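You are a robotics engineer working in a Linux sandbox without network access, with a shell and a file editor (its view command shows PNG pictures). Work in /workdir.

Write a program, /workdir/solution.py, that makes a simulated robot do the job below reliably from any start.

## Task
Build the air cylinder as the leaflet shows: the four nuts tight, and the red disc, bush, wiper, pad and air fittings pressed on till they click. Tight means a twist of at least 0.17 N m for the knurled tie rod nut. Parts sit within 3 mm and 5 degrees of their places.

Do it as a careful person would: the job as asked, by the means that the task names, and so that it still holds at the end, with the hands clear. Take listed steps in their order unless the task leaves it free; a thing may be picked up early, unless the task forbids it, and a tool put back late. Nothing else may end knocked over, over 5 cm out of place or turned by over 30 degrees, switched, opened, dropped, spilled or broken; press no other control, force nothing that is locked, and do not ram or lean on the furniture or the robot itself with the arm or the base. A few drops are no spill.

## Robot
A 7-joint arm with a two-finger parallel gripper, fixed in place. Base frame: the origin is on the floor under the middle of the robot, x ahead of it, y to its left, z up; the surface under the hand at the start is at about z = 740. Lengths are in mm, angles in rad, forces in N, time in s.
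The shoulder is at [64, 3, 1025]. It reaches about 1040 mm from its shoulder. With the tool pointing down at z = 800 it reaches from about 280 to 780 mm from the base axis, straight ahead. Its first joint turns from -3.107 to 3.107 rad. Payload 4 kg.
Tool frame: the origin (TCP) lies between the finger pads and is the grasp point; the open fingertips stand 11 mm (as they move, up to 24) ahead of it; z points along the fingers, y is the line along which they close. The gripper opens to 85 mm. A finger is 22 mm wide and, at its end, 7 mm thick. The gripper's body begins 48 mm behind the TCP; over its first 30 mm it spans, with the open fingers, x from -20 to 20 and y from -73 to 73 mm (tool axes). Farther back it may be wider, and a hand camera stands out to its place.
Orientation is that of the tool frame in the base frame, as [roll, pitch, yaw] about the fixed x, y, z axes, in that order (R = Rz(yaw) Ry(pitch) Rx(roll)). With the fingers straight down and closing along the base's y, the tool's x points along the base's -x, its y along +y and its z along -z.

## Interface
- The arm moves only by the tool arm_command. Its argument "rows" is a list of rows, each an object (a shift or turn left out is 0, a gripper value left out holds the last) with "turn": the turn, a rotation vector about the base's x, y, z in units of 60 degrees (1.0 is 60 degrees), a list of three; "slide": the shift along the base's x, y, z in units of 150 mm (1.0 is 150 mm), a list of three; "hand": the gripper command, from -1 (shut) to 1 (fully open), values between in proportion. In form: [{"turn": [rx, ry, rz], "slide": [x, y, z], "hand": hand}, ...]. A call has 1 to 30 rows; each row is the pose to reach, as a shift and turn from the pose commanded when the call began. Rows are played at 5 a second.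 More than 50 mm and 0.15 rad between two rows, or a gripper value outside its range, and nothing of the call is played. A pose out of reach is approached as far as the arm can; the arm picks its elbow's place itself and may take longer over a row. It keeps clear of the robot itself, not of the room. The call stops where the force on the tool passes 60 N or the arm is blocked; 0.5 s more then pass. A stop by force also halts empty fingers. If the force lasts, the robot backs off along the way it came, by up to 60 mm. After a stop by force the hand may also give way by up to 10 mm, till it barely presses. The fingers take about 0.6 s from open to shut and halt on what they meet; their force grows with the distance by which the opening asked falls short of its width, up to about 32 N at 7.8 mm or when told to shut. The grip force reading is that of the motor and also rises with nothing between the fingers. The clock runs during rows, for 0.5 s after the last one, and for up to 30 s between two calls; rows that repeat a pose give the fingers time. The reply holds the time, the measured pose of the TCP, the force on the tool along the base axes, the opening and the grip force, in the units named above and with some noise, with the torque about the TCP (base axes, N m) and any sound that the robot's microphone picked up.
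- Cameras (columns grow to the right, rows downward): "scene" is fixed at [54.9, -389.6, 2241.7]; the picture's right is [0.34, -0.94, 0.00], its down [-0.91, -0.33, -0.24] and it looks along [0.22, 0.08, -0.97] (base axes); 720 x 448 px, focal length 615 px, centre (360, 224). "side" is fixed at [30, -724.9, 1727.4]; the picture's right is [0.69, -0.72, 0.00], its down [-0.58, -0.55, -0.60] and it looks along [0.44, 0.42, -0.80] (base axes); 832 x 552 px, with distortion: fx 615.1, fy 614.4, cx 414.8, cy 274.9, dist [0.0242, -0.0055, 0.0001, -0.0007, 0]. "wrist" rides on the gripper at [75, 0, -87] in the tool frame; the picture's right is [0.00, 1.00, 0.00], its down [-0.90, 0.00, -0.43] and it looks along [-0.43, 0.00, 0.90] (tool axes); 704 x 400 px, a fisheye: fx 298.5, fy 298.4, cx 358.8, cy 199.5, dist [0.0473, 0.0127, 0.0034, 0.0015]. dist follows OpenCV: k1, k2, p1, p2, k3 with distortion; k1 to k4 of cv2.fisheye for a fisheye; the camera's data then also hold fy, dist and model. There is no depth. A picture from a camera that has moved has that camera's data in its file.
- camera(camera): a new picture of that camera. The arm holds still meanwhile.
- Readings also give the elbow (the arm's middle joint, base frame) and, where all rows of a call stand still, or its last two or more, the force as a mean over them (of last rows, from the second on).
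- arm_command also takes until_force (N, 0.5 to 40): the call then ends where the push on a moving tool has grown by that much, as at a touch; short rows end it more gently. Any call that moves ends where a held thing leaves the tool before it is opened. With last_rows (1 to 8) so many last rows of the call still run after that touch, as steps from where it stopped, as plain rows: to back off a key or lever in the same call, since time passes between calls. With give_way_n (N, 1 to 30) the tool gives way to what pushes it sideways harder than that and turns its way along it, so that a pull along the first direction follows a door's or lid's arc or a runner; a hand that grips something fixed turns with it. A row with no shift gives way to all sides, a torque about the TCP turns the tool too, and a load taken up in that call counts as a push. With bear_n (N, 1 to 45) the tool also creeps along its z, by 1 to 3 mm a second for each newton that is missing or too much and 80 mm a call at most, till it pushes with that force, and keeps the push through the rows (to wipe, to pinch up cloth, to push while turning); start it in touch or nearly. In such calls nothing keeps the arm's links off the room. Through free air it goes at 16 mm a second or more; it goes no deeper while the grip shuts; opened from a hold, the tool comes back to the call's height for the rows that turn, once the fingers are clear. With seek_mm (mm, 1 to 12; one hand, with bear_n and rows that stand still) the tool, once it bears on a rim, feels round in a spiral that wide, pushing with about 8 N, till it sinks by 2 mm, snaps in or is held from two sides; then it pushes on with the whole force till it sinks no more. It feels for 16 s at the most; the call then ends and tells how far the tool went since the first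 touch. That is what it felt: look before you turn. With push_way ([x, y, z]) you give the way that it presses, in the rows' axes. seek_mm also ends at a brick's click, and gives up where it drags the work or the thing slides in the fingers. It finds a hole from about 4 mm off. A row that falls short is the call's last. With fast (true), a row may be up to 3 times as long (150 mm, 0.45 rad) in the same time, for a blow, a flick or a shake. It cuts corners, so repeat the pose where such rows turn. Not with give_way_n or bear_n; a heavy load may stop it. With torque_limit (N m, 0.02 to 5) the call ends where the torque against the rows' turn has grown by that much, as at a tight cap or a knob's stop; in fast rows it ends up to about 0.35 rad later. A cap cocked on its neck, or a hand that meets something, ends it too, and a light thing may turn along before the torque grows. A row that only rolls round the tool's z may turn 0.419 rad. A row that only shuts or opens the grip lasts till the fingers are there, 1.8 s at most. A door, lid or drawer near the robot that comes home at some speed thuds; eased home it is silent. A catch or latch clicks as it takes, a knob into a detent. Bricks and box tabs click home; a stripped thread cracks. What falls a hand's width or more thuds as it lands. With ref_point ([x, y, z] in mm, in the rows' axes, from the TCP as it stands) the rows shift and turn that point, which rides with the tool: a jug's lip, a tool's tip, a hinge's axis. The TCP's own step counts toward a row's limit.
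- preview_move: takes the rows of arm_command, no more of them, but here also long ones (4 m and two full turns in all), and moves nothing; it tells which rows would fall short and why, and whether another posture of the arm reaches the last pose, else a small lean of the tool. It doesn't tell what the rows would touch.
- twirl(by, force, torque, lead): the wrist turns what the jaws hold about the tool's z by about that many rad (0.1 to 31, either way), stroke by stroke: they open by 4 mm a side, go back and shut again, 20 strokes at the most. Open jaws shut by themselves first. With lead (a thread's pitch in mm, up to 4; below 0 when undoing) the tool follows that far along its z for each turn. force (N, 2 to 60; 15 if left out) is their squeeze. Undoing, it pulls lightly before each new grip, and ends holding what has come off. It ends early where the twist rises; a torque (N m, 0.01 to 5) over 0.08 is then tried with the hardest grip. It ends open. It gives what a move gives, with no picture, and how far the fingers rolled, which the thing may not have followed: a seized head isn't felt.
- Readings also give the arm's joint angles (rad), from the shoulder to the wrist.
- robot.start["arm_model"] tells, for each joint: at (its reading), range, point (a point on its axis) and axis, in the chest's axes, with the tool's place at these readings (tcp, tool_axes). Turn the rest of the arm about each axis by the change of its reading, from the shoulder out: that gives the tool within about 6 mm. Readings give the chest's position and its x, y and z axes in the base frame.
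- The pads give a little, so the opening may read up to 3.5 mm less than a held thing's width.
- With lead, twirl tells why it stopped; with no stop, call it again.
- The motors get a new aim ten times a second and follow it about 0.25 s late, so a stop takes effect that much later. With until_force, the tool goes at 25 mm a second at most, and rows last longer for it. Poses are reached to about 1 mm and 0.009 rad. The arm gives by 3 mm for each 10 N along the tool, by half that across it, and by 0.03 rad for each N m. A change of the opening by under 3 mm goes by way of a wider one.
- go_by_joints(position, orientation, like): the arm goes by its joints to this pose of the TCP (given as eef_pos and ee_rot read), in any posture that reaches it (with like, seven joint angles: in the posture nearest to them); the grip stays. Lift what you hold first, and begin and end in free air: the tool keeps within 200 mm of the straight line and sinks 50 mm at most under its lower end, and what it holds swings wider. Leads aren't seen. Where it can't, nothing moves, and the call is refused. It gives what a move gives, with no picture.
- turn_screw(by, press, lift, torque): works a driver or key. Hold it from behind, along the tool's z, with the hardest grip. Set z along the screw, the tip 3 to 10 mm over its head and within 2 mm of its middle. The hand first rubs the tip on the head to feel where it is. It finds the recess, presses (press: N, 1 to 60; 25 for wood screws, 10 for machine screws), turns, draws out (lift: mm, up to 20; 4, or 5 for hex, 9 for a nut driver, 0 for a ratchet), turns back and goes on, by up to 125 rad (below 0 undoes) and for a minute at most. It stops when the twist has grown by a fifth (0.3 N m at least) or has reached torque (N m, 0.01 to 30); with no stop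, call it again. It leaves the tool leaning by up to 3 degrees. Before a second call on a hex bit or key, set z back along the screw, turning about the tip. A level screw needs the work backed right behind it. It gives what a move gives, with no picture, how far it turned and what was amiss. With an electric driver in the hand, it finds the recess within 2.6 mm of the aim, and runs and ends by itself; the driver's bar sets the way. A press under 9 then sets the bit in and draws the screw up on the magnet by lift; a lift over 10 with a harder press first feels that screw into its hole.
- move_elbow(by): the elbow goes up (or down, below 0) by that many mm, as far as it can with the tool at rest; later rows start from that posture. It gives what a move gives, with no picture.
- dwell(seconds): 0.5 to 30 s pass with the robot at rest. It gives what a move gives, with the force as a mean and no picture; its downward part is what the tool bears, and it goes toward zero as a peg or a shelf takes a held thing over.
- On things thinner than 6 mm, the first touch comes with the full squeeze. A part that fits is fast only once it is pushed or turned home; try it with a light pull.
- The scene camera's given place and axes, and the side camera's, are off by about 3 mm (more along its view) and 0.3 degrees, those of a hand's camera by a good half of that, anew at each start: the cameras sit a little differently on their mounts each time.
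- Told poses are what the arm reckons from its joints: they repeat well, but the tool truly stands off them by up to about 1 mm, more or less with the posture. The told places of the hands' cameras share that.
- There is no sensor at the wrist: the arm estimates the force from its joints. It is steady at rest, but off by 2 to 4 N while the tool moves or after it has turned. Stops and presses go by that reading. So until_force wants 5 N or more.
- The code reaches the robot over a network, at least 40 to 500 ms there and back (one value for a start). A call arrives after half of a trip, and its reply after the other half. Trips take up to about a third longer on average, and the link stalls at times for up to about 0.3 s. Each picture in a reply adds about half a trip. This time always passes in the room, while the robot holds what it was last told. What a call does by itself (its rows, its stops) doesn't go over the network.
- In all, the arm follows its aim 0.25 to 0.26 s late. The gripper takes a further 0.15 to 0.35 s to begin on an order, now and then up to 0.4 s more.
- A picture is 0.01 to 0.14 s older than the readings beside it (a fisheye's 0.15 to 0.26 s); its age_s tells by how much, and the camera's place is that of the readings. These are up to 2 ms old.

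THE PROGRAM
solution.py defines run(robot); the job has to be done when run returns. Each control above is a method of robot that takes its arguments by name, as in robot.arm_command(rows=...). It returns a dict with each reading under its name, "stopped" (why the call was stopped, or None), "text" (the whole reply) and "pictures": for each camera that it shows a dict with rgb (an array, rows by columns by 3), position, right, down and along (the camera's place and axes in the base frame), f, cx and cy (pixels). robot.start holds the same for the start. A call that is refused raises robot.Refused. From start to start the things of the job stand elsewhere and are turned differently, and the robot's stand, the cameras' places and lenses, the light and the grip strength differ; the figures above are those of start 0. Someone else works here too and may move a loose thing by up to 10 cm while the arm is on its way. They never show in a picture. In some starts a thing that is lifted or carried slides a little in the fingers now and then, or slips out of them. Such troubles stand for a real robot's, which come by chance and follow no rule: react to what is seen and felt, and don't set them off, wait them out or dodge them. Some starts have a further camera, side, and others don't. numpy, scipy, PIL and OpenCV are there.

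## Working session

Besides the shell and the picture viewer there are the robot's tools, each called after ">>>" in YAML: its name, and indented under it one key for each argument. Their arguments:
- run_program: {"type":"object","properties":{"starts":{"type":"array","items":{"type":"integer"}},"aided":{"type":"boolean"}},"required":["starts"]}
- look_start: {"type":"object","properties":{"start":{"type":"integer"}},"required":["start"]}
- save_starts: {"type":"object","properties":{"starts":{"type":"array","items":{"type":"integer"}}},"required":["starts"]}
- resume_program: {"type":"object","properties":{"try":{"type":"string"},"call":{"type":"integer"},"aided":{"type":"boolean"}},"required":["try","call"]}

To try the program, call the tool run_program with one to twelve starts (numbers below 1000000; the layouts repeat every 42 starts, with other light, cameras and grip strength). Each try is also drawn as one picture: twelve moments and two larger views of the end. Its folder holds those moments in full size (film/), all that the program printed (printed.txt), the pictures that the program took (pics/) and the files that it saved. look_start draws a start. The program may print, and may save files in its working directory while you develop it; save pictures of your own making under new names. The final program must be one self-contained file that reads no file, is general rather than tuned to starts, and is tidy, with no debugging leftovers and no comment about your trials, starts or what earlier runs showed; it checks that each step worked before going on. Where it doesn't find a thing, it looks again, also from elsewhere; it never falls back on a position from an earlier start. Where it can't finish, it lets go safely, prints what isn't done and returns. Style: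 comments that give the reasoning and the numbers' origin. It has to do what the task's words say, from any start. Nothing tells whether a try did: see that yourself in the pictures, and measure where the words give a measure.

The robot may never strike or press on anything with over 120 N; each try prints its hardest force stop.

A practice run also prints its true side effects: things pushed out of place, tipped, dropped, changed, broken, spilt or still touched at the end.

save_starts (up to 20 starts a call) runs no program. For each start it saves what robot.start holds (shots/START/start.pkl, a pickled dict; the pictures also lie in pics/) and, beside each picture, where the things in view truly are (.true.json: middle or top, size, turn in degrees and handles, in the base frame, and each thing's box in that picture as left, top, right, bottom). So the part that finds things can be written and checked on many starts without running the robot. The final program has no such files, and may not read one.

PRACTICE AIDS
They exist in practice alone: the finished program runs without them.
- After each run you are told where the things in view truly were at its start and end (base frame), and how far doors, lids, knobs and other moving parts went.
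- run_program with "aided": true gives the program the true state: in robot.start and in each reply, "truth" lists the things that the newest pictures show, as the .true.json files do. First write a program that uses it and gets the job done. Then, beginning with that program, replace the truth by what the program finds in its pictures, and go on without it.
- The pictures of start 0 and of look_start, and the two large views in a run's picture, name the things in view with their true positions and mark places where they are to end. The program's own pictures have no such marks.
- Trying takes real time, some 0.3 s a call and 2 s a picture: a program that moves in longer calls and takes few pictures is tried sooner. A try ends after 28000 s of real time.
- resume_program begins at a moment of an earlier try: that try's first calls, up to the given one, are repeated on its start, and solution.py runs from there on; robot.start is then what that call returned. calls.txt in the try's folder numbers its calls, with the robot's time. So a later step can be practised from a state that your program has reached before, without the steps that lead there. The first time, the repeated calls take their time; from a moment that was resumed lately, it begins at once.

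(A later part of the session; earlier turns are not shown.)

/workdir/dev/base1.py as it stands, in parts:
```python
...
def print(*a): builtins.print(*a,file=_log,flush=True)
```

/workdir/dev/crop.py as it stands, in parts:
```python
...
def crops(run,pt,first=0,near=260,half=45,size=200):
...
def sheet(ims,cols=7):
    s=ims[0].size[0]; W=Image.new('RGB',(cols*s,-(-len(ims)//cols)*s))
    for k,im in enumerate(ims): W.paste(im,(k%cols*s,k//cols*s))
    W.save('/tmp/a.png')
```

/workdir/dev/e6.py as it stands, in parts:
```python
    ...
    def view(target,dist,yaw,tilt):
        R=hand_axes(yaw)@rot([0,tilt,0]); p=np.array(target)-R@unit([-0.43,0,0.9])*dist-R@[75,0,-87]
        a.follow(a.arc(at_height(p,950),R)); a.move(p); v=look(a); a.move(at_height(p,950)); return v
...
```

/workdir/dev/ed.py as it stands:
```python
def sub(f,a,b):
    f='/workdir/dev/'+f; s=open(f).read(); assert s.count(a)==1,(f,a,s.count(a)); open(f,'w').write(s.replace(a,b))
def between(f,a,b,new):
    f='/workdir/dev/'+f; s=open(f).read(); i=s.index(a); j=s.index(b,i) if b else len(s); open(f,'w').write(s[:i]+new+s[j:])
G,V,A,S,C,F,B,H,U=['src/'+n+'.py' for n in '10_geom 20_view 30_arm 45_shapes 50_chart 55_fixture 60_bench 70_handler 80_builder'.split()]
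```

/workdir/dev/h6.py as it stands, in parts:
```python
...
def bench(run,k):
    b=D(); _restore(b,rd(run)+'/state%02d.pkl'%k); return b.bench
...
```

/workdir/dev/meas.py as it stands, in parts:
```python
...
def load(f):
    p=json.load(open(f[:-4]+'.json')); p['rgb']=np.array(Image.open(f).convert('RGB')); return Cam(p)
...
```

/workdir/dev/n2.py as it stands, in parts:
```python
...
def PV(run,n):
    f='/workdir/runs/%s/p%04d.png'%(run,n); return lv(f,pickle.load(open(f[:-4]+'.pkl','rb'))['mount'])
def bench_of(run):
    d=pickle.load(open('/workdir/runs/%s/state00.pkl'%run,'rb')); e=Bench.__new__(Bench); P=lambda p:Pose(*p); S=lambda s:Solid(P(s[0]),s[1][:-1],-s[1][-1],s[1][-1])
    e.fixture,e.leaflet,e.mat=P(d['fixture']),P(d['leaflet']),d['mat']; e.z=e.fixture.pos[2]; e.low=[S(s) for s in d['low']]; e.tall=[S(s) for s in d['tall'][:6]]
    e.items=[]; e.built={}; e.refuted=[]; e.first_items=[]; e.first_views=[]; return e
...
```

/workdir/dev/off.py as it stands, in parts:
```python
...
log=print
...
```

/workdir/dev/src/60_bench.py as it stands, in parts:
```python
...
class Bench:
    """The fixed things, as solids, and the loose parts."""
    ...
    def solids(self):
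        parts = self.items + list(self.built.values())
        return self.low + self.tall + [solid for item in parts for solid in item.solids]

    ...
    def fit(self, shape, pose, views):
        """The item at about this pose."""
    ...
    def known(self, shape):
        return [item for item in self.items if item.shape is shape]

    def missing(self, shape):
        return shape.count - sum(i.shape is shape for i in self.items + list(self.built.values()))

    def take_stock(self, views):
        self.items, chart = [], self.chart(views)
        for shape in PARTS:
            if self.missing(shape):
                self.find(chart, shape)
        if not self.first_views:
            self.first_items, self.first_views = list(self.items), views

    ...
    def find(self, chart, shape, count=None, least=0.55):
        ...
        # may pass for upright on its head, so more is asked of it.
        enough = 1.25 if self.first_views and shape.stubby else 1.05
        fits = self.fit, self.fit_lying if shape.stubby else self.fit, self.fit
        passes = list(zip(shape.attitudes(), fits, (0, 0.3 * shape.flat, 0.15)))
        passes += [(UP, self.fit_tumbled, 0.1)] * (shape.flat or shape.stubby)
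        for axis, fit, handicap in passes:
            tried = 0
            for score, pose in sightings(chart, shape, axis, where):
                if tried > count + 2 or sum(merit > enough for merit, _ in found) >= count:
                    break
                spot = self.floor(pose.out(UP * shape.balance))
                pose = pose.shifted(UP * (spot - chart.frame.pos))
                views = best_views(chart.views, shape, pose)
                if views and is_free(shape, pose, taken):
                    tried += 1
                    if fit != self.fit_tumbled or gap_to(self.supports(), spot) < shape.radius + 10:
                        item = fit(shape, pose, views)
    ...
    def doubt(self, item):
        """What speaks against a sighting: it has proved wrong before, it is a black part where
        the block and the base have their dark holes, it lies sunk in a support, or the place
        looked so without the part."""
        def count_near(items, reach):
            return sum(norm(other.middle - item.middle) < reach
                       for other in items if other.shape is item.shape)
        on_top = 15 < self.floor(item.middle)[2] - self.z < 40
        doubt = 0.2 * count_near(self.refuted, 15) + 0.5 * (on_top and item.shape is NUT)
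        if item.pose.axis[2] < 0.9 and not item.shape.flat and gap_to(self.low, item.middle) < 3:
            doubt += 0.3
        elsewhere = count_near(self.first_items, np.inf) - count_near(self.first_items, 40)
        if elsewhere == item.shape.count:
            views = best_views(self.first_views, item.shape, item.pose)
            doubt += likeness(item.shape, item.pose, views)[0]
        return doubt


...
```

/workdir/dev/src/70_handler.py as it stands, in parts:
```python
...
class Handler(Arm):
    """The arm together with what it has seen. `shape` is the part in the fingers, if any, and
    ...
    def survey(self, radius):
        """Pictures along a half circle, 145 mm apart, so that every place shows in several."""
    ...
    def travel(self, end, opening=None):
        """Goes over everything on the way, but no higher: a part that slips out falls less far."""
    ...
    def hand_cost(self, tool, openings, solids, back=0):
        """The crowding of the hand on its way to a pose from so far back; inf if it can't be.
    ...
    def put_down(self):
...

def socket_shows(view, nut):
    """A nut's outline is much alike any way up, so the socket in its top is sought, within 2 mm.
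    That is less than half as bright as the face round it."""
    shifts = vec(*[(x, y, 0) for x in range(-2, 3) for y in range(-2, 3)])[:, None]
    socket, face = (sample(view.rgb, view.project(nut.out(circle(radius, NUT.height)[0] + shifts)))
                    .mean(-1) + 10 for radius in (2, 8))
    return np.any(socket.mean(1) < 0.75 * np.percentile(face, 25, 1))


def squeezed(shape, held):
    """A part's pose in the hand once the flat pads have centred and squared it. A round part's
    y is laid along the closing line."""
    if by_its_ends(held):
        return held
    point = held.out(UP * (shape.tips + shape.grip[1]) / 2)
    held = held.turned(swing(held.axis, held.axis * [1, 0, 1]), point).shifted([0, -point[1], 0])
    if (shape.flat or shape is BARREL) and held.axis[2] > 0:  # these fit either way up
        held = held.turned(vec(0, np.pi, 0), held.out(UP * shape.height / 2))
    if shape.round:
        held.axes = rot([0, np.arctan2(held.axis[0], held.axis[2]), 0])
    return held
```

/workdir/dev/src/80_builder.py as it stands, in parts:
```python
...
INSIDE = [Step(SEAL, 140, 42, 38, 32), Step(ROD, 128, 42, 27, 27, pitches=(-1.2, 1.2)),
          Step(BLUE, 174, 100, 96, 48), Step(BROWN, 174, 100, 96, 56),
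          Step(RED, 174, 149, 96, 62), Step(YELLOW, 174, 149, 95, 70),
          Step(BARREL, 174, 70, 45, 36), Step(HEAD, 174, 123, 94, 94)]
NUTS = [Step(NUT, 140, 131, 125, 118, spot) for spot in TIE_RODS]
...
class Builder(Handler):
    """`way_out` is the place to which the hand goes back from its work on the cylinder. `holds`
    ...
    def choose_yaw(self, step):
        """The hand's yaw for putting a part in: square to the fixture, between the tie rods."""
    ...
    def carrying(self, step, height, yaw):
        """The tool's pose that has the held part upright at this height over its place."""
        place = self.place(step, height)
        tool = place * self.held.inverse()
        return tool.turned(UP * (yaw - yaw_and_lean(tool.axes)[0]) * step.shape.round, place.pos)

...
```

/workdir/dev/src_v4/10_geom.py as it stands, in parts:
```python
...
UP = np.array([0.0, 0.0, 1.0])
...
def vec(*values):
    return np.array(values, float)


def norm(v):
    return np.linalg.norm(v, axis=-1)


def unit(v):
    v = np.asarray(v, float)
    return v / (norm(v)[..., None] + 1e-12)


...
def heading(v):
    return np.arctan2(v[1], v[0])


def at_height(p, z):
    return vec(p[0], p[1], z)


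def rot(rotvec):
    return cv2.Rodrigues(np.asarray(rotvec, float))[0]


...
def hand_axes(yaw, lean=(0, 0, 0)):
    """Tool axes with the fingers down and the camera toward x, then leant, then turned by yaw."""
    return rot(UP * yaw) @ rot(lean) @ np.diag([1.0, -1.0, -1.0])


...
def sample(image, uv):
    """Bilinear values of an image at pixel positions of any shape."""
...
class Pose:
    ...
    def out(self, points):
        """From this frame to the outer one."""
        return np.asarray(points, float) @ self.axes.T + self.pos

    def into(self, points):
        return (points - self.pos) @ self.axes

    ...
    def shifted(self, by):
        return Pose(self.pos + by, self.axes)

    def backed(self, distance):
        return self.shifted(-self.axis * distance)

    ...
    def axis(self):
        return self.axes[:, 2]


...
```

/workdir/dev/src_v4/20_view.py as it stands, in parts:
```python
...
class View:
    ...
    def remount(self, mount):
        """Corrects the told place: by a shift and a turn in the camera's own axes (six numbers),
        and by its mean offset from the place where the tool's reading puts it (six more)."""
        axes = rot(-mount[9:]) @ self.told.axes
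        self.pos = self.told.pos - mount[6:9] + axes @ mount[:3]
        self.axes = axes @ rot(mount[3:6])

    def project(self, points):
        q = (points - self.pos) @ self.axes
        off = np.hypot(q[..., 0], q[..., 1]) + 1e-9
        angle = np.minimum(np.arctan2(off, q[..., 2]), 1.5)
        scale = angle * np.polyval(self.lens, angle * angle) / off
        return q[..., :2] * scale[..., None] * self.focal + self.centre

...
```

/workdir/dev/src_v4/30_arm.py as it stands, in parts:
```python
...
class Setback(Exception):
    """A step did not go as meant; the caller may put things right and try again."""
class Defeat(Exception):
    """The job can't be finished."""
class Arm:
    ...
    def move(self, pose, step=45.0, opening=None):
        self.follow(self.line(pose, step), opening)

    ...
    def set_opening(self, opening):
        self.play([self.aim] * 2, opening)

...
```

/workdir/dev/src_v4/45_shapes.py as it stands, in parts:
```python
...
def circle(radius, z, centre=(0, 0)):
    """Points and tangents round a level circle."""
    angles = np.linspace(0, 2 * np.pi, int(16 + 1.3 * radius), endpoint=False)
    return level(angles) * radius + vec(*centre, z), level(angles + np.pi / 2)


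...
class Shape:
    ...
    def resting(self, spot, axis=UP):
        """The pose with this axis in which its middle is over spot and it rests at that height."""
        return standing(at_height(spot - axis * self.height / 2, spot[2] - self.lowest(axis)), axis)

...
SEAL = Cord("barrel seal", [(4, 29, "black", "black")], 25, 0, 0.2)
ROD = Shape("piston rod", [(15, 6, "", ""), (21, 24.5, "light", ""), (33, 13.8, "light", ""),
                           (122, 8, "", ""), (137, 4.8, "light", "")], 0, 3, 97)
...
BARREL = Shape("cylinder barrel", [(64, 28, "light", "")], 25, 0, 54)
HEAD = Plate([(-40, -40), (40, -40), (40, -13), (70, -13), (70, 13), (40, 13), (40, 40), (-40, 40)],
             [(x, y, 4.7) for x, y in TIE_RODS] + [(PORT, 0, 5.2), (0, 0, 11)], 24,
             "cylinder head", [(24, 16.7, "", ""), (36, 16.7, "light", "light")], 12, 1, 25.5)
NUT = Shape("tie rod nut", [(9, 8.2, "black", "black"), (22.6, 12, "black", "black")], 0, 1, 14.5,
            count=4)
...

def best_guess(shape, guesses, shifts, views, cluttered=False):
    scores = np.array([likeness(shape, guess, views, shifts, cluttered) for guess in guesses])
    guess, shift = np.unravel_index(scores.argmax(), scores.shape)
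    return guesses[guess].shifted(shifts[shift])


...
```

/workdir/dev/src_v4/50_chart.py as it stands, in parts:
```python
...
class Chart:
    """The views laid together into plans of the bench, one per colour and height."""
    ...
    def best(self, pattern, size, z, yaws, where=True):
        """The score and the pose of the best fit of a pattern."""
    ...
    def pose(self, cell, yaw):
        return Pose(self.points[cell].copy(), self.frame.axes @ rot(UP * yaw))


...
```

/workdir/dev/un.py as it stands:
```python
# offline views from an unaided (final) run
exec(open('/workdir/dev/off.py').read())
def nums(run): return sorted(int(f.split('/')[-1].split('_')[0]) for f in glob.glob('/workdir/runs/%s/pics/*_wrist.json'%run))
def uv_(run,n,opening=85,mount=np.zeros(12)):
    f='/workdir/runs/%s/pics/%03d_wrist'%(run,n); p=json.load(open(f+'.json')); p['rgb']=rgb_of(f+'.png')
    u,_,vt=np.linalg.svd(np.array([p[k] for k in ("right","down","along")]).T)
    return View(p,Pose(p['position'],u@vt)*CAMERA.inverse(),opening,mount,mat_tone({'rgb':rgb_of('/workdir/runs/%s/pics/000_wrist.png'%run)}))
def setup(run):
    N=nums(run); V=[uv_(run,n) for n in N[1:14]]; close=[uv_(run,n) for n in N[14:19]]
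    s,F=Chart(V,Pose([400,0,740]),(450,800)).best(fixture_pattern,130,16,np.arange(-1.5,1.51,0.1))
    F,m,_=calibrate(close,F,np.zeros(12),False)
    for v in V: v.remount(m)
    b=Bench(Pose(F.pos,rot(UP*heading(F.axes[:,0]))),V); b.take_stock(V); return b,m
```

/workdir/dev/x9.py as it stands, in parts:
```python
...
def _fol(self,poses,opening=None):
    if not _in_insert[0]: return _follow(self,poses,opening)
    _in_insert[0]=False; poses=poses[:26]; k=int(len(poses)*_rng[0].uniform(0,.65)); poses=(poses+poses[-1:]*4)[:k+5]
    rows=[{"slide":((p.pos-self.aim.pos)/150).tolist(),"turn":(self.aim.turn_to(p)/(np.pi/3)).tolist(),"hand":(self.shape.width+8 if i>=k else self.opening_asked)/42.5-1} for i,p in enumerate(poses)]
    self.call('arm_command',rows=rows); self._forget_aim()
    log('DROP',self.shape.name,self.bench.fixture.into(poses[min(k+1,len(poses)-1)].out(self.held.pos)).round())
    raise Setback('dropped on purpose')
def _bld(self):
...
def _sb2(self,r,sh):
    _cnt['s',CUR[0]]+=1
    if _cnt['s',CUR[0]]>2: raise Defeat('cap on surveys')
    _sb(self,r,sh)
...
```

View /tmp/a.png

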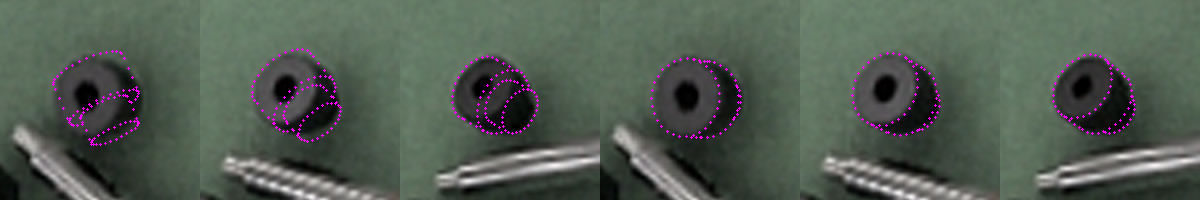

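```bash
cd /workdir/dev; export OMP_NUM_THREADS=1 OPENBLAS_NUM_THREADS=1; cat > n6.py <<'EOF'
__name__='x'; exec(open('/workdir/dev/n2.py').read())
def ratio(v,pose):
    sh=vec(*[(x,y,0) for x in range(-2,3) for y in range(-2,3)])
    a,b=(sample(v.rgb,v.project(pose.out(circle(r,NUT.height)[0]+sh[:,None]))).mean(-1) for r in (2,8))
    return ((a.mean(1)+10)/(np.percentile(b,25,1)+10)).min()
if sys.argv[1]=='a':
    R={0:[],1:[],2:[]}
    for run,n,t,z in pickle.load(open('/tmp/cases_nut.pkl','rb')):
        if t['foot_top_z'][0]>745: continue
        b=bench_of(run); v=PV(run,n); it=b.fit(NUT,NUT.resting(at_height(np.array(t['centre'],float),b.z)),[v]); R[round(t['tilt']/90)].append(ratio(v,it.pose))
    for k,r in R.items(): print('attitude',k,np.percentile(r,[0,5,50,95,100]))
else:
    M6=vec(0.6,0.5,-1.2,-0.0023,0.0017,0.001); _d=Bench.doubt; L=[]
    def doubt(s,it):
        d=_d(s,it)
        if it.shape is NUT and it.pose.axis[2]>.9: L.append((it,d))
        return d
    Bench.doubt=doubt
    for n in map(int,sys.argv[2:]):
        V,T=survey(n); m=np.r_[M6,np.mean([v.offset for v in V],0)]
        for v in V: v.remount(m)
        s,F=Chart(V,Pose([400,0,740]),(450,800)).best(fixture_pattern,130,16,np.arange(-1.2,1.21,0.1))
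        b=Bench(Pose(F.pos,rot(UP*round(heading(F.axes[:,0])/np.pi*4)*np.pi/4)),V); L.clear(); b.take_stock(V)
        print(n,' '.join('%s%.2f/%.2f'%('' if min(norm(t['centre']-i.middle) for t in T if 'nut' in t['name'])<8 else 'X',i.score,ratio(i.views[0],i.pose)) for i,d in L), sum(i.lying for i in b.known(NUT)))
EOF
(python n6.py a & python n6.py b 11 0 2 3 & python n6.py b 4 5 7 10 & python n6.py b 13 14 23 31 & wait)
```

```text
attitude 0 [0.14 0.16 0.18 0.22 0.25]
attitude 1 [0.87 0.99 1.07 1.16 1.25]
attitude 2 [0.18 0.18 0.2  0.24 0.24]
4 0.90/0.26 0.94/0.22 0.94/0.19 0.90/0.18 0
5 0.92/0.22 0.90/0.21 X0.22/0.87 0.79/0.17 0.85/0.18 0
7 0.88/0.30 0.86/0.33 0.84/0.24 0.87/0.21 0
10 0.95/0.18 0.91/0.25 X0.24/1.01 0.87/0.11 0.92/0.13 0
13 0.91/0.33 0.86/0.26 0.94/0.27 X0.16/0.94 0.90/0.27 0
14 0.92/0.17 X0.27/1.00 0.85/0.15 0.81/0.18 0.99/0.18 0
23 0.89/0.27 0.89/0.30 0.86/0.31 X0.13/0.99 0.79/0.28 0
31 0.91/0.18 0.82/0.22 0.89/0.26 X0.29/0.94 0.74/0.18 X0.31/0.81 X0.31/0.79 X0.43/0.80 0
11 0.90/0.23 0.96/0.20 X0.09/0.98 0.79/0.20 X0.41/1.11 X0.41/1.18 X0.30/1.02 1
0 0.91/0.25 0.91/0.18 X0.15/0.95 0.75/0.17 0.73/0.18 X0.33/0.95 X0.20/1.10 0
2 0.96/0.22 0.90/0.16 X0.29/0.94 0.84/0.13 0.97/0.16 0
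3 0.93/0.24 0.95/0.27 X0.13/0.99 0.94/0.31 0.77/0.18 X0.36/1.06 X0.29/1.03 0
```

```bash
cd /workdir/dev; export OMP_NUM_THREADS=1 OPENBLAS_NUM_THREADS=1; python - <<'EOF'
from ed import *
s=open('src/70_handler.py').read()
a=s.index('def socket_shows'); b=s.index('def squeezed'); open('src/70_handler.py','w').write(s[:a]+s[b:])
sub(S,'''def best_guess(''','''def socket_shows(view, nut):
    """A nut's outline is much alike any way up, so the hole in its upper end is sought, within
    2 mm. That is about a third as bright as the face round it."""
    shifts = vec(*[(x, y, 0) for x in range(-2, 3) for y in range(-2, 3)])[:, None]
    rounds = [circle(radius, NUT.height * (nut.axis[2] > 0))[0] + shifts for radius in (2, 8)]
    socket, face = (sample(view.rgb, view.project(nut.out(p))).mean(-1) + 10 for p in rounds)
    return np.any(socket.mean(1) < 0.75 * np.percentile(face, 25, 1))


def best_guess(''')
sub(B,'if tried > count + 2 or','if tried > 2 * count + 1 or')
sub(B,'''the block and the base have their dark holes, it lies sunk in a support, or the place
        looked so without the part."""''','''the block and the base have their dark holes, it is a standing nut without a socket, it
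        lies sunk in a support, or the place looked so without the part."""''')
sub(B,'''        if item.pose.axis[2] < 0.9 and not item.shape.flat''','''        if item.shape is NUT and abs(item.pose.axis[2]) > 0.9:
            doubt += 0.3 * (not any(socket_shows(view, item.pose) for view in item.views))
        if item.pose.axis[2] < 0.9 and not item.shape.flat''')
EOF
(python det.py x 0 2 3 & python det.py x 4 5 7 & python det.py x 10 11 13 & python det.py x 14 23 31 & wait)
cat > x15.py <<'EOF'
# dev: short build; nuts are let go in awkward places to exercise the recovery
_insert=Builder.insert; _build=Builder.build; _n=Counter(); _rng=[None]
def _ins2(self,step):
    if step.shape is not NUT or _n[step]>=2: return _insert(self,step)
    rng=_rng[0]=_rng[0] or np.random.default_rng(int(abs(self.bench.fixture.pos[0])*1e4))
    _n[step]+=1; yaw=self.choose_yaw(step); k=NUTS.index(step); F=self.bench.fixture
    inward=-unit(F.axes@vec(*step.spot,0))
    if _n[step]==1 and k in (0,2):   # tipped over into the gap between boss and tie rod
        for turn in (0,np.pi):
          for l in (1.0,-1.0,.85,-.85):
            axes=hand_axes(heading(inward)+np.pi/2+turn,[0,l,0]); p=Pose(F.out(vec(*step.spot,147))+13*inward-axes@self.held.out(UP*11),axes)
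            if self.hand_cost(p,[34],self.bench.solids(),30)<3: break
          else: continue
          break
        else: p=self.carrying(step,140,yaw).shifted(inward*8)
    elif _n[step]==1: p=self.carrying(step,142,yaw).shifted(rot(UP*rng.uniform(-1.2,1.2))@inward*7)
    else: p=self.carrying(step,150,yaw).shifted(-(rot(UP*rng.uniform(-.8,.8))@inward)*rng.uniform(25,110))
    self.travel(p); self.set_opening(34); log('DROP',self.shape.name,F.into(p.out(self.held.pos)).round())
    self.lost_at=p.out(self.held.pos); self.shape=self.held=None; self.move(self.aim.backed(30))
    raise Setback('dropped on purpose')
def _bld(self):
    self.jobs=[j for j in self.jobs if j[0]==self.fit and j[1].shape in (SEAL,ROD,BARREL,HEAD,NUT)]
    while self.jobs:
        try: _build(self)
        except (Defeat,Setback) as e:
            step=self.jobs[0][1]; log('GIVEUP',step.shape.name,e)
            if step in INSIDE: raise
            self.jobs=[j for j in self.jobs if j[1] is not step]; step.shape.count-=1
            if self.shape: self.put_down()
            self.bench.items=[i for i in self.bench.items if i.shape is not step.shape or self.bench.missing(step.shape)>=0 or any(norm(i.middle-f.middle)<15 for f in self.bench.first_items)]
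Builder.insert=_ins2; Builder.build=_bld
_cnt=Counter(); _sb=Handler.search_bench
def _sb2(self,r,sh):
    _cnt['s',CUR[0]]+=1
    if _cnt['s',CUR[0]]>2: raise Defeat('cap on surveys')
    _sb(self,r,sh)
Handler.search_bench=_sb2
print=log
EOF
./mk x15.py
```

```text
4 (11+31s) 17 piston rod e=[ 0.6 -2.9  0.8] tilt 99/99 s=0.49
5 (9+40s) 17 
7 (11+35s) 17 barrel seal e=[ 3.9 -2.3  1. ] tilt 0/7 s=0.76
10 (13+32s) 17 
11 (10+59s) 17 piston rod e=[-2.1  0.7  0.8] tilt 99/99 s=0.49
13 (12+32s) 17 
14 (12+30s) 17 
23 (10+64s) 17 
31 (13+60s) 17 
0 (12+94s) 17 
2 (11+32s) 17 
3 (8+53s) 17 
```

>>> run_program:
  starts: [110,2,5,14]
  aided: true

```text
start 110: the program ran to its end; ended at 2165 s after 763 calls; force stops 0; side effects: cy nut0 was dropped, not set down; cy nut1 was dropped, not set down; cy nut3 was dropped, not set down; picture: runs/060_start110/film.png
truly, at the start (base frame, mm): barrel seal middle [594.0, 179.0, 748.0], turned -90.0 degrees; piston rod middle [358.0, -188.0, 808.0], turned 130.0 degrees; piston seal middle [611.0, 291.0, 744.0], turned -89.0 degrees; sensor ring middle [513.0, 397.0, 743.0], turned -91.0 degrees; cushion ring middle [353.0, 136.0, 743.0], turned -85.0 degrees; cylinder barrel middle [599.0, -204.0, 772.0], turned 173.0 degrees; cylinder head middle [516.0, -400.0, 758.0], turned 13.0 degrees; retaining disc middle [476.0, 180.0, 752.0], turned -86.0 degrees; knurled tie rod nut middle [593.0, -134.0, 751.0], turned 34.0 degrees; knurled tie rod nut middle [606.0, -79.0, 751.0], turned 147.0 degrees; knurled tie rod nut middle [408.0, 149.0, 751.0], turned 86.0 degrees; knurled tie rod nut middle [733.0, -208.0, 751.0], turned -66.0 degrees; rod bush middle [318.0, 15.0, 752.0], turned 49.0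 degrees; rod wiper ring middle [397.0, 343.0, 744.0], turned -121.0 degrees; pressure pad middle [393.0, -26.0, 752.0], turned -32.0 degrees; air fitting middle [615.0, -357.0, 755.0], turned 90.0 degrees
truly, at the end (base frame, mm): barrel seal middle [510.0, 0.0, 774.0], turned -88.0 degrees; piston rod middle [510.0, 0.0, 835.0], turned 129.0 degrees; piston seal middle [611.0, 291.0, 744.0], turned -89.0 degrees; sensor ring middle [513.0, 397.0, 743.0], turned -91.0 degrees; cushion ring middle [353.0, 136.0, 743.0], turned -85.0 degrees; cylinder barrel middle [510.0, 0.0, 808.0], turned 172.0 degrees; cylinder head middle [510.0, -14.0, 852.0], turned -90.0 degrees; retaining disc middle [476.0, 180.0, 752.0], turned -86.0 degrees; knurled tie rod nut middle [540.0, -30.0, 870.0], turned 148.0 degrees; knurled tie rod nut middle [447.0, 58.0, 761.0], turned 84.0 degrees; knurled tie rod nut middle [540.0, 30.0, 870.0], turned 34.0 degrees; knurled tie rod nut middle [480.0, -30.0, 870.0], turned 87.0 degrees; rod bush middle [314.0, 17.0, 752.0], turned 32.0 degrees; rod wiper ring middle [397.0, 343.0, 744.0], turned -121.0 degrees; pressure pad middle [393.0, -26.0, 752.0], turned -32.0 degrees; air fitting middle [615.0, -357.0, 755.0], turned 90.0 degrees

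start 2: the program ran to its end; ended at 1909 s after 638 calls; force stops 0; side effects: none; picture: runs/060_start2/film.png
truly, at the start (base frame, mm): barrel seal middle [449.0, 428.0, 750.0], turned -45.0 degrees; piston rod middle [553.0, -20.0, 808.0], turned 129.0 degrees; piston seal middle [430.0, 511.0, 744.0], turned -45.0 degrees; sensor ring middle [376.0, 579.0, 743.0], turned -43.0 degrees; cushion ring middle [251.0, 372.0, 743.0], turned -76.0 degrees; cylinder barrel middle [865.0, -23.0, 772.0], turned -133.0 degrees; cylinder head middle [754.0, 130.0, 758.0], turned 2.0 degrees; retaining disc middle [382.0, 361.0, 752.0], turned -45.0 degrees; knurled tie rod nut middle [529.0, 82.0, 751.0], turned -128.0 degrees; knurled tie rod nut middle [423.0, 163.0, 751.0], turned -70.0 degrees; knurled tie rod nut middle [508.0, 384.0, 751.0], turned 121.0 degrees; knurled tie rod nut middle [370.0, 127.0, 751.0], turned 33.0 degrees; rod bush middle [427.0, 235.0, 752.0], turned 12.0 degrees; rod wiper ring middle [315.0, 325.0, 744.0], turned -62.0 degrees; pressure pad middle [259.0, 263.0, 752.0], turned -155.0 degrees; air fitting middle [625.0, -76.0, 755.0], turned 55.0 degrees
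truly, at the end (base frame, mm): barrel seal middle [537.0, 255.0, 774.0], turned -45.0 degrees; piston rod middle [537.0, 254.0, 835.0], turned 129.0 degrees; piston seal middle [430.0, 511.0, 744.0], turned -45.0 degrees; sensor ring middle [376.0, 579.0, 743.0], turned -43.0 degrees; cushion ring middle [251.0, 372.0, 743.0], turned -76.0 degrees; cylinder barrel middle [538.0, 255.0, 808.0], turned -120.0 degrees; cylinder head middle [549.0, 244.0, 852.0], turned -45.0 degrees; retaining disc middle [382.0, 361.0, 752.0], turned -45.0 degrees; knurled tie rod nut middle [537.0, 212.0, 870.0], turned 12.0 degrees; knurled tie rod nut middle [537.0, 297.0, 870.0], turned -101.0 degrees; knurled tie rod nut middle [520.0, 234.0, 874.0], turned 43.0 degrees; knurled tie rod nut middle [580.0, 255.0, 870.0], turned 69.0 degrees; rod bush middle [428.0, 233.0, 752.0], turned 9.0 degrees; rod wiper ring middle [315.0, 325.0, 744.0], turned -62.0 degrees; pressure pad middle [259.0, 263.0, 752.0], turned -155.0 degrees; air fitting middle [625.0, -76.0, 755.0], turned 55.0 degrees

start 5: the program ran to its end; ended at 2088 s after 587 calls; force stops 0; side effects: cy nut1 on the floor; picture: runs/060_start5/film.png
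truly, at the start (base frame, mm): barrel seal middle [541.0, 212.0, 748.0], turned -89.0 degrees; piston rod middle [267.0, -35.0, 808.0], turned 24.0 degrees; piston seal middle [517.0, 308.0, 752.0], turned -98.0 degrees; sensor ring middle [613.0, 367.0, 743.0], turned -81.0 degrees; cushion ring middle [360.0, 158.0, 743.0], turned -99.0 degrees; cylinder barrel middle [364.0, 33.0, 772.0], turned -51.0 degrees; cylinder head middle [644.0, -298.0, 758.0], turned -131.0 degrees; retaining disc middle [425.0, 185.0, 752.0], turned -90.0 degrees; knurled tie rod nut middle [589.0, -21.0, 751.0], turned 29.0 degrees; knurled tie rod nut middle [249.0, -204.0, 751.0], turned 74.0 degrees; knurled tie rod nut middle [364.0, 210.0, 751.0], turned -5.0 degrees; knurled tie rod nut middle [344.0, -191.0, 751.0], turned 161.0 degrees; rod bush middle [328.0, -265.0, 752.0], turned -66.0 degrees; rod wiper ring middle [339.0, 260.0, 744.0], turned -116.0 degrees; pressure pad middle [259.0, -140.0, 752.0], turned -23.0 degrees; air fitting middle [523.0, -198.0, 755.0], turned -24.0 degrees
truly, at the end (base frame, mm): barrel seal middle [460.0, 1.0, 774.0], turned -134.0 degrees; piston rod middle [460.0, 0.0, 835.0], turned -6.0 degrees; piston seal middle [516.0, 309.0, 752.0], turned -96.0 degrees; sensor ring middle [613.0, 367.0, 743.0], turned -81.0 degrees; cushion ring middle [360.0, 158.0, 743.0], turned -99.0 degrees; cylinder barrel middle [460.0, 0.0, 808.0], turned -79.0 degrees; cylinder head middle [460.0, -15.0, 852.0], turned -90.0 degrees; retaining disc middle [425.0, 185.0, 752.0], turned -90.0 degrees; knurled tie rod nut middle [479.0, -22.0, 871.0], turned 165.0 degrees; knurled tie rod nut middle [-168.0, -191.0, 12.0], turned -161.0 degrees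; knurled tie rod nut middle [524.0, 45.0, 761.0], turned -89.0 degrees; knurled tie rod nut middle [490.0, 30.0, 870.0], turned -155.0 degrees; rod bush middle [328.0, -265.0, 752.0], turned -66.0 degrees; rod wiper ring middle [339.0, 260.0, 744.0], turned -116.0 degrees; pressure pad middle [259.0, -140.0, 752.0], turned -23.0 degrees; air fitting middle [523.0, -198.0, 755.0], turned -24.0 degrees

start 14: the program ran to its end; ended at 2173 s after 643 calls; force stops 0; side effects: cy nut0 was dropped, not set down; cy nut3 was dropped, not set down; cy nut2 was dropped, not set down; picture: runs/060_start14/film.png
truly, at the start (base frame, mm): barrel seal middle [379.0, 599.0, 748.0], turned -40.0 degrees; piston rod middle [310.0, 345.0, 808.0], turned 139.0 degrees; piston seal middle [342.0, 683.0, 744.0], turned -47.0 degrees; sensor ring middle [293.0, 738.0, 743.0], turned -58.0 degrees; cushion ring middle [246.0, 524.0, 743.0], turned -50.0 degrees; cylinder barrel middle [620.0, 403.0, 772.0], turned 118.0 degrees; cylinder head middle [693.0, 292.0, 758.0], turned -37.0 degrees; retaining disc middle [313.0, 496.0, 752.0], turned -46.0 degrees; knurled tie rod nut middle [221.0, 479.0, 751.0], turned -47.0 degrees; knurled tie rod nut middle [455.0, 155.0, 751.0], turned -22.0 degrees; knurled tie rod nut middle [385.0, 284.0, 751.0], turned 3.0 degrees; knurled tie rod nut middle [815.0, 357.0, 751.0], turned 74.0 degrees; rod bush middle [717.0, 73.0, 752.0], turned 25.0 degrees; rod wiper ring middle [226.0, 640.0, 744.0], turned -77.0 degrees; pressure pad middle [152.0, 507.0, 752.0], turned -166.0 degrees; air fitting middle [530.0, 321.0, 755.0], turned 119.0 degrees
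truly, at the end (base frame, mm): barrel seal middle [466.0, 396.0, 774.0], turned -144.0 degrees; piston rod middle [467.0, 396.0, 835.0], turned 139.0 degrees; piston seal middle [342.0, 683.0, 744.0], turned -47.0 degrees; sensor ring middle [293.0, 738.0, 743.0], turned -58.0 degrees; cushion ring middle [246.0, 524.0, 743.0], turned -50.0 degrees; cylinder barrel middle [467.0, 396.0, 808.0], turned 119.0 degrees; cylinder head middle [477.0, 384.0, 852.0], turned -45.0 degrees; retaining disc middle [313.0, 496.0, 752.0], turned -46.0 degrees; knurled tie rod nut middle [467.0, 438.0, 870.0], turned -104.0 degrees; knurled tie rod nut middle [440.0, 408.0, 870.0], turned 109.0 degrees; knurled tie rod nut middle [438.0, 317.0, 752.0], turned 36.0 degrees; knurled tie rod nut middle [553.0, 390.0, 761.0], turned -52.0 degrees; rod bush middle [717.0, 73.0, 752.0], turned 25.0 degrees; rod wiper ring middle [226.0, 640.0, 744.0], turned -77.0 degrees; pressure pad middle [152.0, 507.0, 752.0], turned -166.0 degrees; air fitting middle [466.0, 256.0, 755.0], turned 104.0 degrees
```

```bash
cd /workdir/dev; ./dr 060 all | cut -c1-260
```

```text
060_start110
   21 tie rod nut [ 27. 14. 141.] -> [-98.9 94. ] foot 0.0 tilt 0 pics 16 ['has moved', 'dropped on purpose'] 2 
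   22 tie rod nut [-30. -23. 142.] -> [-196.6 -75.7] foot 0.0 tilt 180 pics 16 ['dropped on purpose'] 1 
   23 tie rod nut [ 27. -14. 141.] -> [ 13.6 -24.4] foot 114.0 tilt 90 pics 53 ['is not where it was', 'could not be got between the fing', 'is not where it was', 'dropped on purpose'] 4 
   24 tie rod nut [-61. 56. 150.] -> [-64.1 57.9] foot 10.0 tilt 0 pics 42 ['has moved', 'has moved', 'is not where it was'] 3 ['tie rod nut cap on surveys']
   drops 4
060_start14
   21 tie rod nut [ 27. 14. 141.] -> [-115.4 232.3] foot 0.0 tilt 0 pics 13 ['dropped on purpose'] 1 
   22 tie rod nut [-23. -32. 142.] -> [-194.6 -54.8] foot 0.0 tilt 0 pics 50 ['is not where it was', 'is not where it was', 'dropped on purpose', 'has moved'] 9 ['tie rod nut the tie rod nut has moved']
   23 tie rod nut [ 57. -64. 150.] -> [-76.5 -35.6] foot 0.0 tilt 3 pics 14 ['has moved', 'is not where it was', 'is not where it was', "can't be reached"] 4 ["tie rod nut the tie rod nut can't be reached"]
   drops 3
060_start2
   21 tie rod nut [ 27. 14. 141.] -> [-145.6 16.1] foot 0.0 tilt 0 pics 13 ['dropped on purpose'] 1 
   22 tie rod nut [-27. -24. 142.] -> [-128.1 -116.1] foot 0.0 tilt 0 pics 17 ['dropped on purpose', 'is not where it was'] 2 
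   23 tie rod nut [ 27. -14. 141.] -> [ 15.5 -26.5] foot 113.0 tilt 90 pics 32 ['could not be got between the fing', 'dropped on purpose'] 2 
   24 tie rod nut [-30. 23. 142.] -> [-30.4 -29.9] foot 118.0 tilt 0 pics 52 ["can't be reached", "can't be reached", "can't be reached", 'is not where it was'] 5 ['tie rod nut cap on surveys']
   drops 4
060_start5
   21 tie rod nut [ 27. 14. 141.] -> [-96.3 209.7] foot 0.0 tilt 0 pics 12 ['dropped on purpose'] 1 
   22 tie rod nut [-23. -29. 142.] -> [64. 45.] foot 10.0 tilt 0 pics 62 ['is not where it was', "can't be reached", 'has moved', "can't be reached"] 9 ['tie rod nut the tie rod nut is not where it was']
   23 tie rod nut [ 27. -14. 141.] -> [ 5.5 -198.1] foot -3.0 tilt 90 pics 10 ['has moved', 'is hemmed in'] 2 ['tie rod nut the tie rod nut is hemmed in']
   24 tie rod nut [-27. 24. 142.] -> [64. 45.] foot 10.0 tilt 0 pics 33 ['is not where it was', 'has moved', "can't be reached", 'is not where it was'] 9 ['tie rod nut the tie rod nut has moved']
   drops 4
```

```bash
cd /workdir/runs; show(){ awk "/^JOB $2 /{p=1;next} /^JOB/{p=0} p" $1/log.txt | grep -E "DROP|find tie|recheck|SETBACK|HELD|NOTE|TRUTH" | awk '/TRUTH/{t=$0;next} /recheck/{sub(/.*TRUTH/,"",t); sub(/fix.*tilt/,"t",t); sub(/yaw.*/,"",t); print $0,"T",t;next} {print}' | sed 's/tie rod nut//; s/  */ /g; s/moved \[[^]]*\]//; s/\.[0-9][0-9]* / /g' | cut -c1-150 | sed -n "$3"; }; echo 110/24; show 060_start110 24 '4,26p'; echo 14/22; show 060_start14 22 '4,62p'
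```

```text
110/24
 recheck 3 [614 426 752.09]  tilt 90 s 0 False T [614.0, 426.0, 752.0] t 90 
HELD [18 0. 12.28] pitch 1.573
 recheck 1 [430 299 752.09]  tilt 90 s 0 False T [429.0, 298.0, 752.0] t 90 
 find 1.27/0.84@430,299,12,89 0.62/0.51@429,298,11,0 0.21/0.10@468,226,19,0
 recheck 2 [430 299 752.09]  tilt 90 s 0 False T [429.0, 298.0, 752.0] t 90 
 recheck 3 [428 299 752.09]  tilt 90 s 0 False T [429.0, 298.0, 752.0] t 90 
HELD [ 6 0. 33.74] pitch 0.475
 recheck 1 [390 261 751.39]  tilt 0 s 0 False T [389.0, 260.0, 751.0] t 0 
 find 1.41/0.97@390,261,11,0
 recheck 2 [390 261 751.39]  tilt 0 s 0 False T [389.0, 260.0, 751.0] t 0 
 recheck 3 [390 261 751.39]  tilt 0 s 0 False T [389.0, 260.0, 751.0] t 0 
HELD [ 0 0. 38.01] pitch -0.000
SETBACK the arm did not get through (stopped in row 9: the held thing left the tool; the commanded pose is now the measured one)
 find 1.02/0.83@394,154,11,179 0.75/0.49@394,154,11,0 0.74/0.40@393,154,12,90
 recheck 1 [395 154 751.39]  tilt 180 s 1 False T [393.0, 154.0, 751.0] t 180 
 find 1.28/1.00@395,154,11,179 1.22/0.79@394,154,11,0 0.73/0.34@394,154,11,89
 recheck 2 [394 154 751 ]  tilt 180 s 0 False T [393.0, 154.0, 751.0] t 180 
 recheck 3 [394 155 751.41]  tilt 180 s 0 False T [393.0, 154.0, 751.0] t 180 
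HELD [ 6 -0. 11.02] pitch 2.145
 recheck 1 [410 260 752.09]  tilt 90 s 0 False T [409.0, 260.0, 752.0] t 90 
 find 1.28/0.85@410,260,12,89 0.68/0.59@410,261,11,0
 recheck 2 [410 260 752.09]  tilt 90 s 0 False T [409.0, 260.0, 752.0] t 90 
 recheck 3 [408 260 752.09]  tilt 90 s 0 False T [409.0, 260.0, 752.0] t 90 
14/22
 recheck 1 [312 409 751.24]  tilt 0 s 1 False T [312.0, 409.0, 751.0] t 0 
 find 1.45/1.00@312,409,11,0
 recheck 2 [312 409 751.24]  tilt 0 s 0 False T [312.0, 409.0, 751.0] t 0 
 recheck 3 [312 409 751.23]  tilt 0 s 0 False T [312.0, 409.0, 751.0] t 0 
HELD [ 0 -0. 38.07] pitch -0.003
DROP [-23. -32. 142.]
SETBACK dropped on purpose
 find 1.20/0.79@440,408,129,89 1.07/0.83@438,408,124,28 0.54/0.61@436,407,129,179
 recheck 1 [435 403 869.94]  tilt 90 s 0 True T [440.0, 408.0, 870.0] t 90 
 find 0.33/0.05@373,431,11,90 0.14/0.01@374,481,12,90 0.13/0.00@362,480,12,89
SETBACK the is not where it was
 find 0.83/0.71@440,408,129,89 0.75/0.76@440,407,129,88 0.57/0.35@477,460,22,90
 recheck 1 [435 403 869.94]  tilt 90 s 0 True T [440.0, 408.0, 870.0] t 90 
 find 0.45/0.34@419,532,11,89 0.38/0.05@370,432,11,89 0.28/0.10@373,427,15,89
SETBACK the is not where it was
 find 0.62/0.70@439,408,129,90 0.61/0.35@467,471,21,89 0.52/0.73@439,408,129,88
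 find 0.51/0.38@544,394,22,90 0.38/0.25@508,329,21,89 0.27/0.54@417,369,32,89
 find 1.36/0.97@367,220,11,0
 recheck 1 [368 219 751.24]  tilt 0 s 1 False T [368.0, 220.0, 751.0] t 0 
 find 1.45/1.00@368,219,11,0
 recheck 2 [368 219 751.24]  tilt 0 s 0 False T [368.0, 220.0, 751.0] t 0 
 recheck 3 [368 219 751.25]  tilt 0 s 0 False T [368.0, 220.0, 751.0] t 0 
HELD [-0 -0. 38.75] pitch 0.002
DROP [-75. -36. 150.]
SETBACK dropped on purpose
 find 0.63/0.66@440,407,129,90 0.44/0.19@520,376,21,89 0.35/0.12@567,392,11,89
 find 0.49/0.44@550,372,22,89 0.44/0.35@453,454,21,90 0.44/0.32@543,365,21,89
 find 1.13/0.83@416,525,12,89 1.00/0.84@416,524,11,97 0.95/0.69@416,524,11,0
 recheck 1 [461 422 869.94]  tilt 90 s 0 True T [417.0, 525.0, 752.0] t 90 
 find 0.85/0.71@444,426,143,114 0.84/0.71@444,426,143,113 0.64/0.39@433,467,22,90
 recheck 2 [444 427 883.73]  tilt 114 s 0 True T [440.0, 408.0, 870.0] t 90 
 find 1.04/0.81@460,436,145,165 0.76/0.39@531,463,12,90 0.65/0.76@439,408,129,89
SETBACK the has moved
 recheck 1 [535 457 751.94]  tilt 90 s 0 True T [467.0, 438.0, 870.0] t 0 
 find 0.63/0.34@501,343,21,90 0.52/0.34@439,449,21,90 0.52/0.38@497,359,29,89
 recheck air fitting 1 [530 320 754.44]  tilt 0 s 0 False T [438.0, 317.0, 752.0] t 3 
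 recheck air fitting 2 [530 321. 754.44]  tilt 0 s 0 False T [438.0, 317.0, 752.0] t 3 
HELD air fitting [-25 0. 32.53] pitch -0.993
SETBACK the is hemmed in
 recheck 1 [496 338 761.94]  tilt 90 s 0 True T [438.0, 317.0, 752.0] t 3 
 find 0.39/0.25@530,397,21,90 0.39/0.33@553,372,22,90 0.32/0.38@442,346,22,90
SETBACK the is not where it was
 find 0.66/0.71@440,407,129,89 0.51/0.71@441,408,125,87 0.27/0.34@402,400,22,90
 find 0.69/0.43@481,455,22,89 0.49/0.33@523,412,22,90 0.47/0.53@516,420,32,26
 find 0.60/0.35@439,316,12,89 0.37/0.27@438,313,11,179 0.31/0.11@227,286,12,90
 find 1.24/0.89@416,525,11,89 0.94/0.91@416,524,11,0 0.80/0.88@415,523,13,12 0.75/0.51@436,316,11,0 0.65/0.52@438,317,11,0
 find 0.79/0.49@481,457,22,90 0.58/0.67@439,407,129,89 0.50/0.33@418,451,22,90
 recheck 1 [438 317 751.24]  tilt 0 s 0 True T [438.0, 317.0, 752.0] t 3 
 find 0.69/0.45@438,317,11,0 0.63/0.49@438,318,7,141 0.56/0.34@438,317,11,89
 recheck 2 [438 318 751.24]  tilt 0 s 0 True T [438.0, 317.0, 752.0] t 3 
 find 0.56/0.34@438,318,11,0 0.54/0.41@439,318,6,21 0.52/0.41@380,401,21,90
 recheck 2 [438 318 751.25]  tilt 0 s 0 True T [438.0, 317.0, 752.0] t 3 
 find 0.57/0.43@472,301,21,90 0.51/0.28@437,319,11,90 0.48/0.26@438,318,11,0
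SETBACK the has moved
 recheck 1 [475 298 761.94]  tilt 90 s 0 True T [438.0, 317.0, 752.0] t 3 
 find 0.77/0.52@438,317,11,0 0.71/0.56@434,320,9,47 0.63/0.53@435,320,11,179
 recheck 2 [438 317 751.24]  tilt 0 s 0 True T [438.0, 317.0, 752.0] t 3 
 find 0.63/0.40@438,317,11,0 0.57/0.44@437,316,15,141 0.52/0.31@402,419,21,89
 recheck 2 [438 318 751.25]  tilt 0 s 0 True T [438.0, 317.0, 752.0] t 3 
```

```bash
cd /workdir/dev; python -c "
from crop import *
def pick(run,pt,first,n=7):
    ims=crops(run,pt,first,380,half=45); return ims[::max(1,len(ims)//n)][:n]
sheet(pick('060_start110',(447,58,761),690)+pick('060_start5',(524,45,761),520)+pick('060_start14',(438,317,752),560))"
```

```text
(no output)
```

View /tmp/a.png

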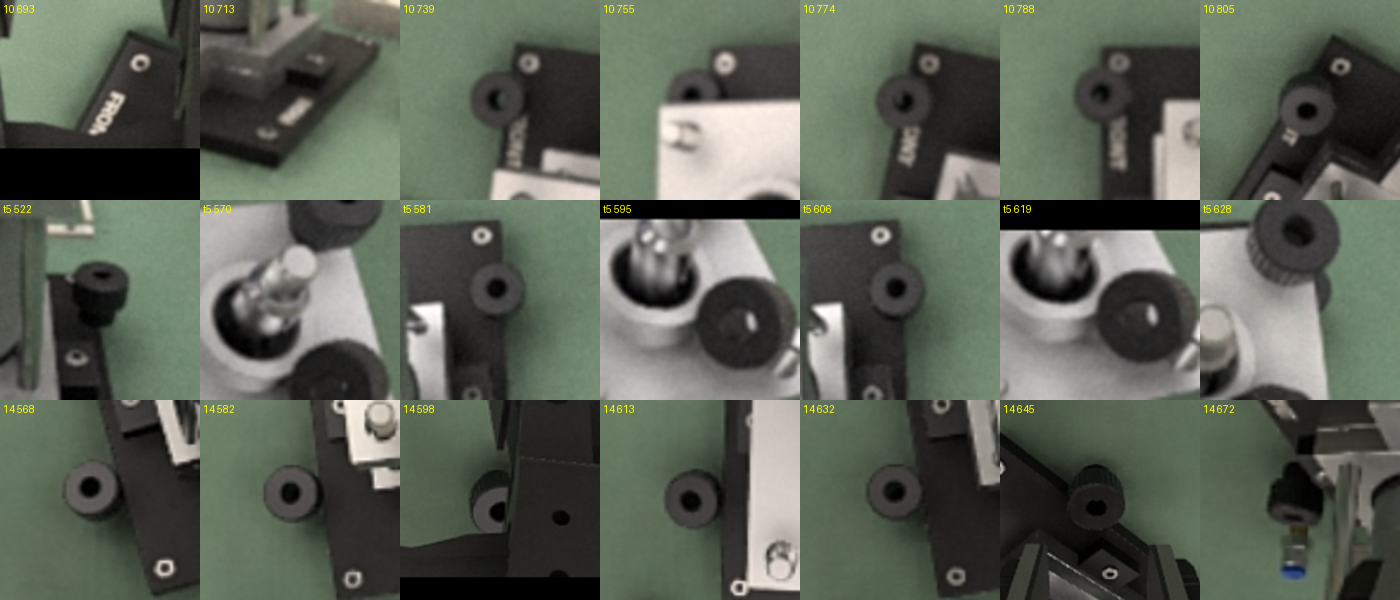

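```bash
cd /workdir/dev; cat sl | head -20; ./sl 030 038 039 040 041 042 043 044 053 056 060 2>&1 | cut -c1-130
```

```text
#!/usr/bin/env python
import sys,glob,re
for d in sum([sorted(glob.glob('/workdir/runs/%s*'%a)) for a in sys.argv[1:]],[]):
    try: L=open(d+'/log.txt').read().split('\n')
    except OSError: continue
    for i,l in enumerate(L):
        if l.startswith('JOB'): job=' '.join(l.split(' after')[0].split()[1:])
        if l.startswith('SETBACK') and ('left the tool' in l or 'slipped' in l):
            a='\n'.join(L[i:]).split('HELD')[0].split('JOB')[0]; h=re.findall(r'TRUTH .*? fix (.*) yaw',a)
            print(d.split('/')[-1],job,'->',re.sub(' +',' ',h[-1]) if h else '?')
030_start14 5 fit cushion ring -> [ 38. 230.3] foot -4.0 tilt 90
030_start3 9 fit tie rod nut -> [-184.9 -225.9] foot 0.0 tilt 0
030_start31 21 fit rod wiper ring -> [-0.5 -0.6] foot 138.0 tilt 0
030_start31 21 fit rod wiper ring -> [-0.5 -0.6] foot 138.0 tilt 0
030_start31 21 fit rod wiper ring -> [-0.5 -0.6] foot 138.0 tilt 0
030_start31 21 fit rod wiper ring -> [-0.5 -0.6] foot 138.0 tilt 0
030_start31 21 fit rod wiper ring -> [-0.5 -0.6] foot 138.0 tilt 0
030_start31 21 fit rod wiper ring -> [-0.5 -0.6] foot 138.0 tilt 0
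030_start4 10 fit tie rod nut -> [-88.5 163.6] foot 0.0 tilt 180
038_start11 1 fit piston rod -> [ -4.1 363.2] foot -20.0 tilt 99
038_start14 0 fit barrel seal -> [-0.2 -0.3] foot 32.0 tilt 0
038_start14 7 fit cylinder head -> [ 55. -146.] foot 0.0 tilt 0
038_start14 9 fit tie rod nut -> [-182.6 -198.3] foot 0.0 tilt 180
038_start14 11 fit tie rod nut -> [-160. 83.1] foot 0.0 tilt 180
038_start3 7 fit cylinder head -> [ 72.1 -266.7] foot 0.0 tilt 0
039_start9 2 fit piston seal -> [40.4 68.3] foot 10.0 tilt 0
040_start11 9 fit tie rod nut -> [ 40.4 -263.4] foot 0.0 tilt 180
040_start16 0 fit barrel seal -> [ -35.9 1437.7] foot -748.0 tilt 90
040_start24 6 fit cylinder barrel -> [-90.2 345. ] foot 0.0 tilt 0
040_start25 2 fit piston seal -> [-0.4 -0.8] foot 48.0 tilt 0
040_start25 10 fit tie rod nut -> [-138.5 -110.7] foot 0.0 tilt 0
040_start8 7 fit cylinder head -> [-43.1 330.4] foot 8.0 tilt 0
042_start28 5 fit cushion ring -> [ 0. -0.1] foot 70.0 tilt 0
043_start0 22 fit pressure pad -> [-73.4 394.1] foot -13.0 tilt 70
043_start11 1 fit piston rod -> [-34.5 313.2] foot -16.0 tilt 95
043_start11 1 fit piston rod -> [-36.7 318.2] foot -15.0 tilt 95
043_start11 9 fit tie rod nut -> [ 45.4 -213. ] foot 0.0 tilt 0
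043_start14 11 fit tie rod nut -> [-221. 118.5] foot 0.0 tilt 180
043_start14 11 fit tie rod nut -> [-119.9 225.3] foot 0.0 tilt 180
043_start14 11 fit tie rod nut -> [-401.3 228. ] foot -741.0 tilt 90
043_start28 7 fit cylinder head -> [ 86.7 -262.5] foot 0.0 tilt 0
043_start30 7 fit cylinder head -> [-103.8 -449.7] foot 0.0 tilt 0
043_start4 0 fit barrel seal -> [-0.6 1.1] foot 32.0 tilt 0
044_start16 10 fit tie rod nut -> [ 40.3 -116.4] foot 0.0 tilt 0
044_start16 20 fit rod bush -> [ 136.3 -145.4] foot -9.0 tilt 79
044_start16 20 fit rod bush -> [ 173.3 -106.4] foot 0.0 tilt 180
044_start45 6 fit cylinder barrel -> [ 82.5 -195.5] foot 0.0 tilt 0
044_start45 11 fit tie rod nut -> [-190.7 -303.2] foot 0.0 tilt 0
044_start52 1 fit piston rod -> [-163.6 -217.9] foot -23.0 tilt 99
044_start52 23 fit air fitting -> [ 95.1 -370.3] foot 0.0 tilt 0
053_start44 1 fit piston rod -> [-89. -89.9] foot -29.0 tilt 99
053_start44 9 fit tie rod nut -> [-208.3 28.4] foot 0.0 tilt 0
053_start46 11 fit tie rod nut -> [110. 9.5] foot 0.0 tilt 180
053_start73 4 fit retaining disc -> [ 11.7 151.4] foot 0.0 tilt 180
053_start73 4 fit retaining disc -> [ -4.5 113.9] foot 0.0 tilt 180
060_start110 24 fit tie rod nut -> [-117.7 154.1] foot 0.0 tilt 180
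060_start14 23 fit tie rod nut -> [-144.4 131.2] foot 0.0 tilt 180
```

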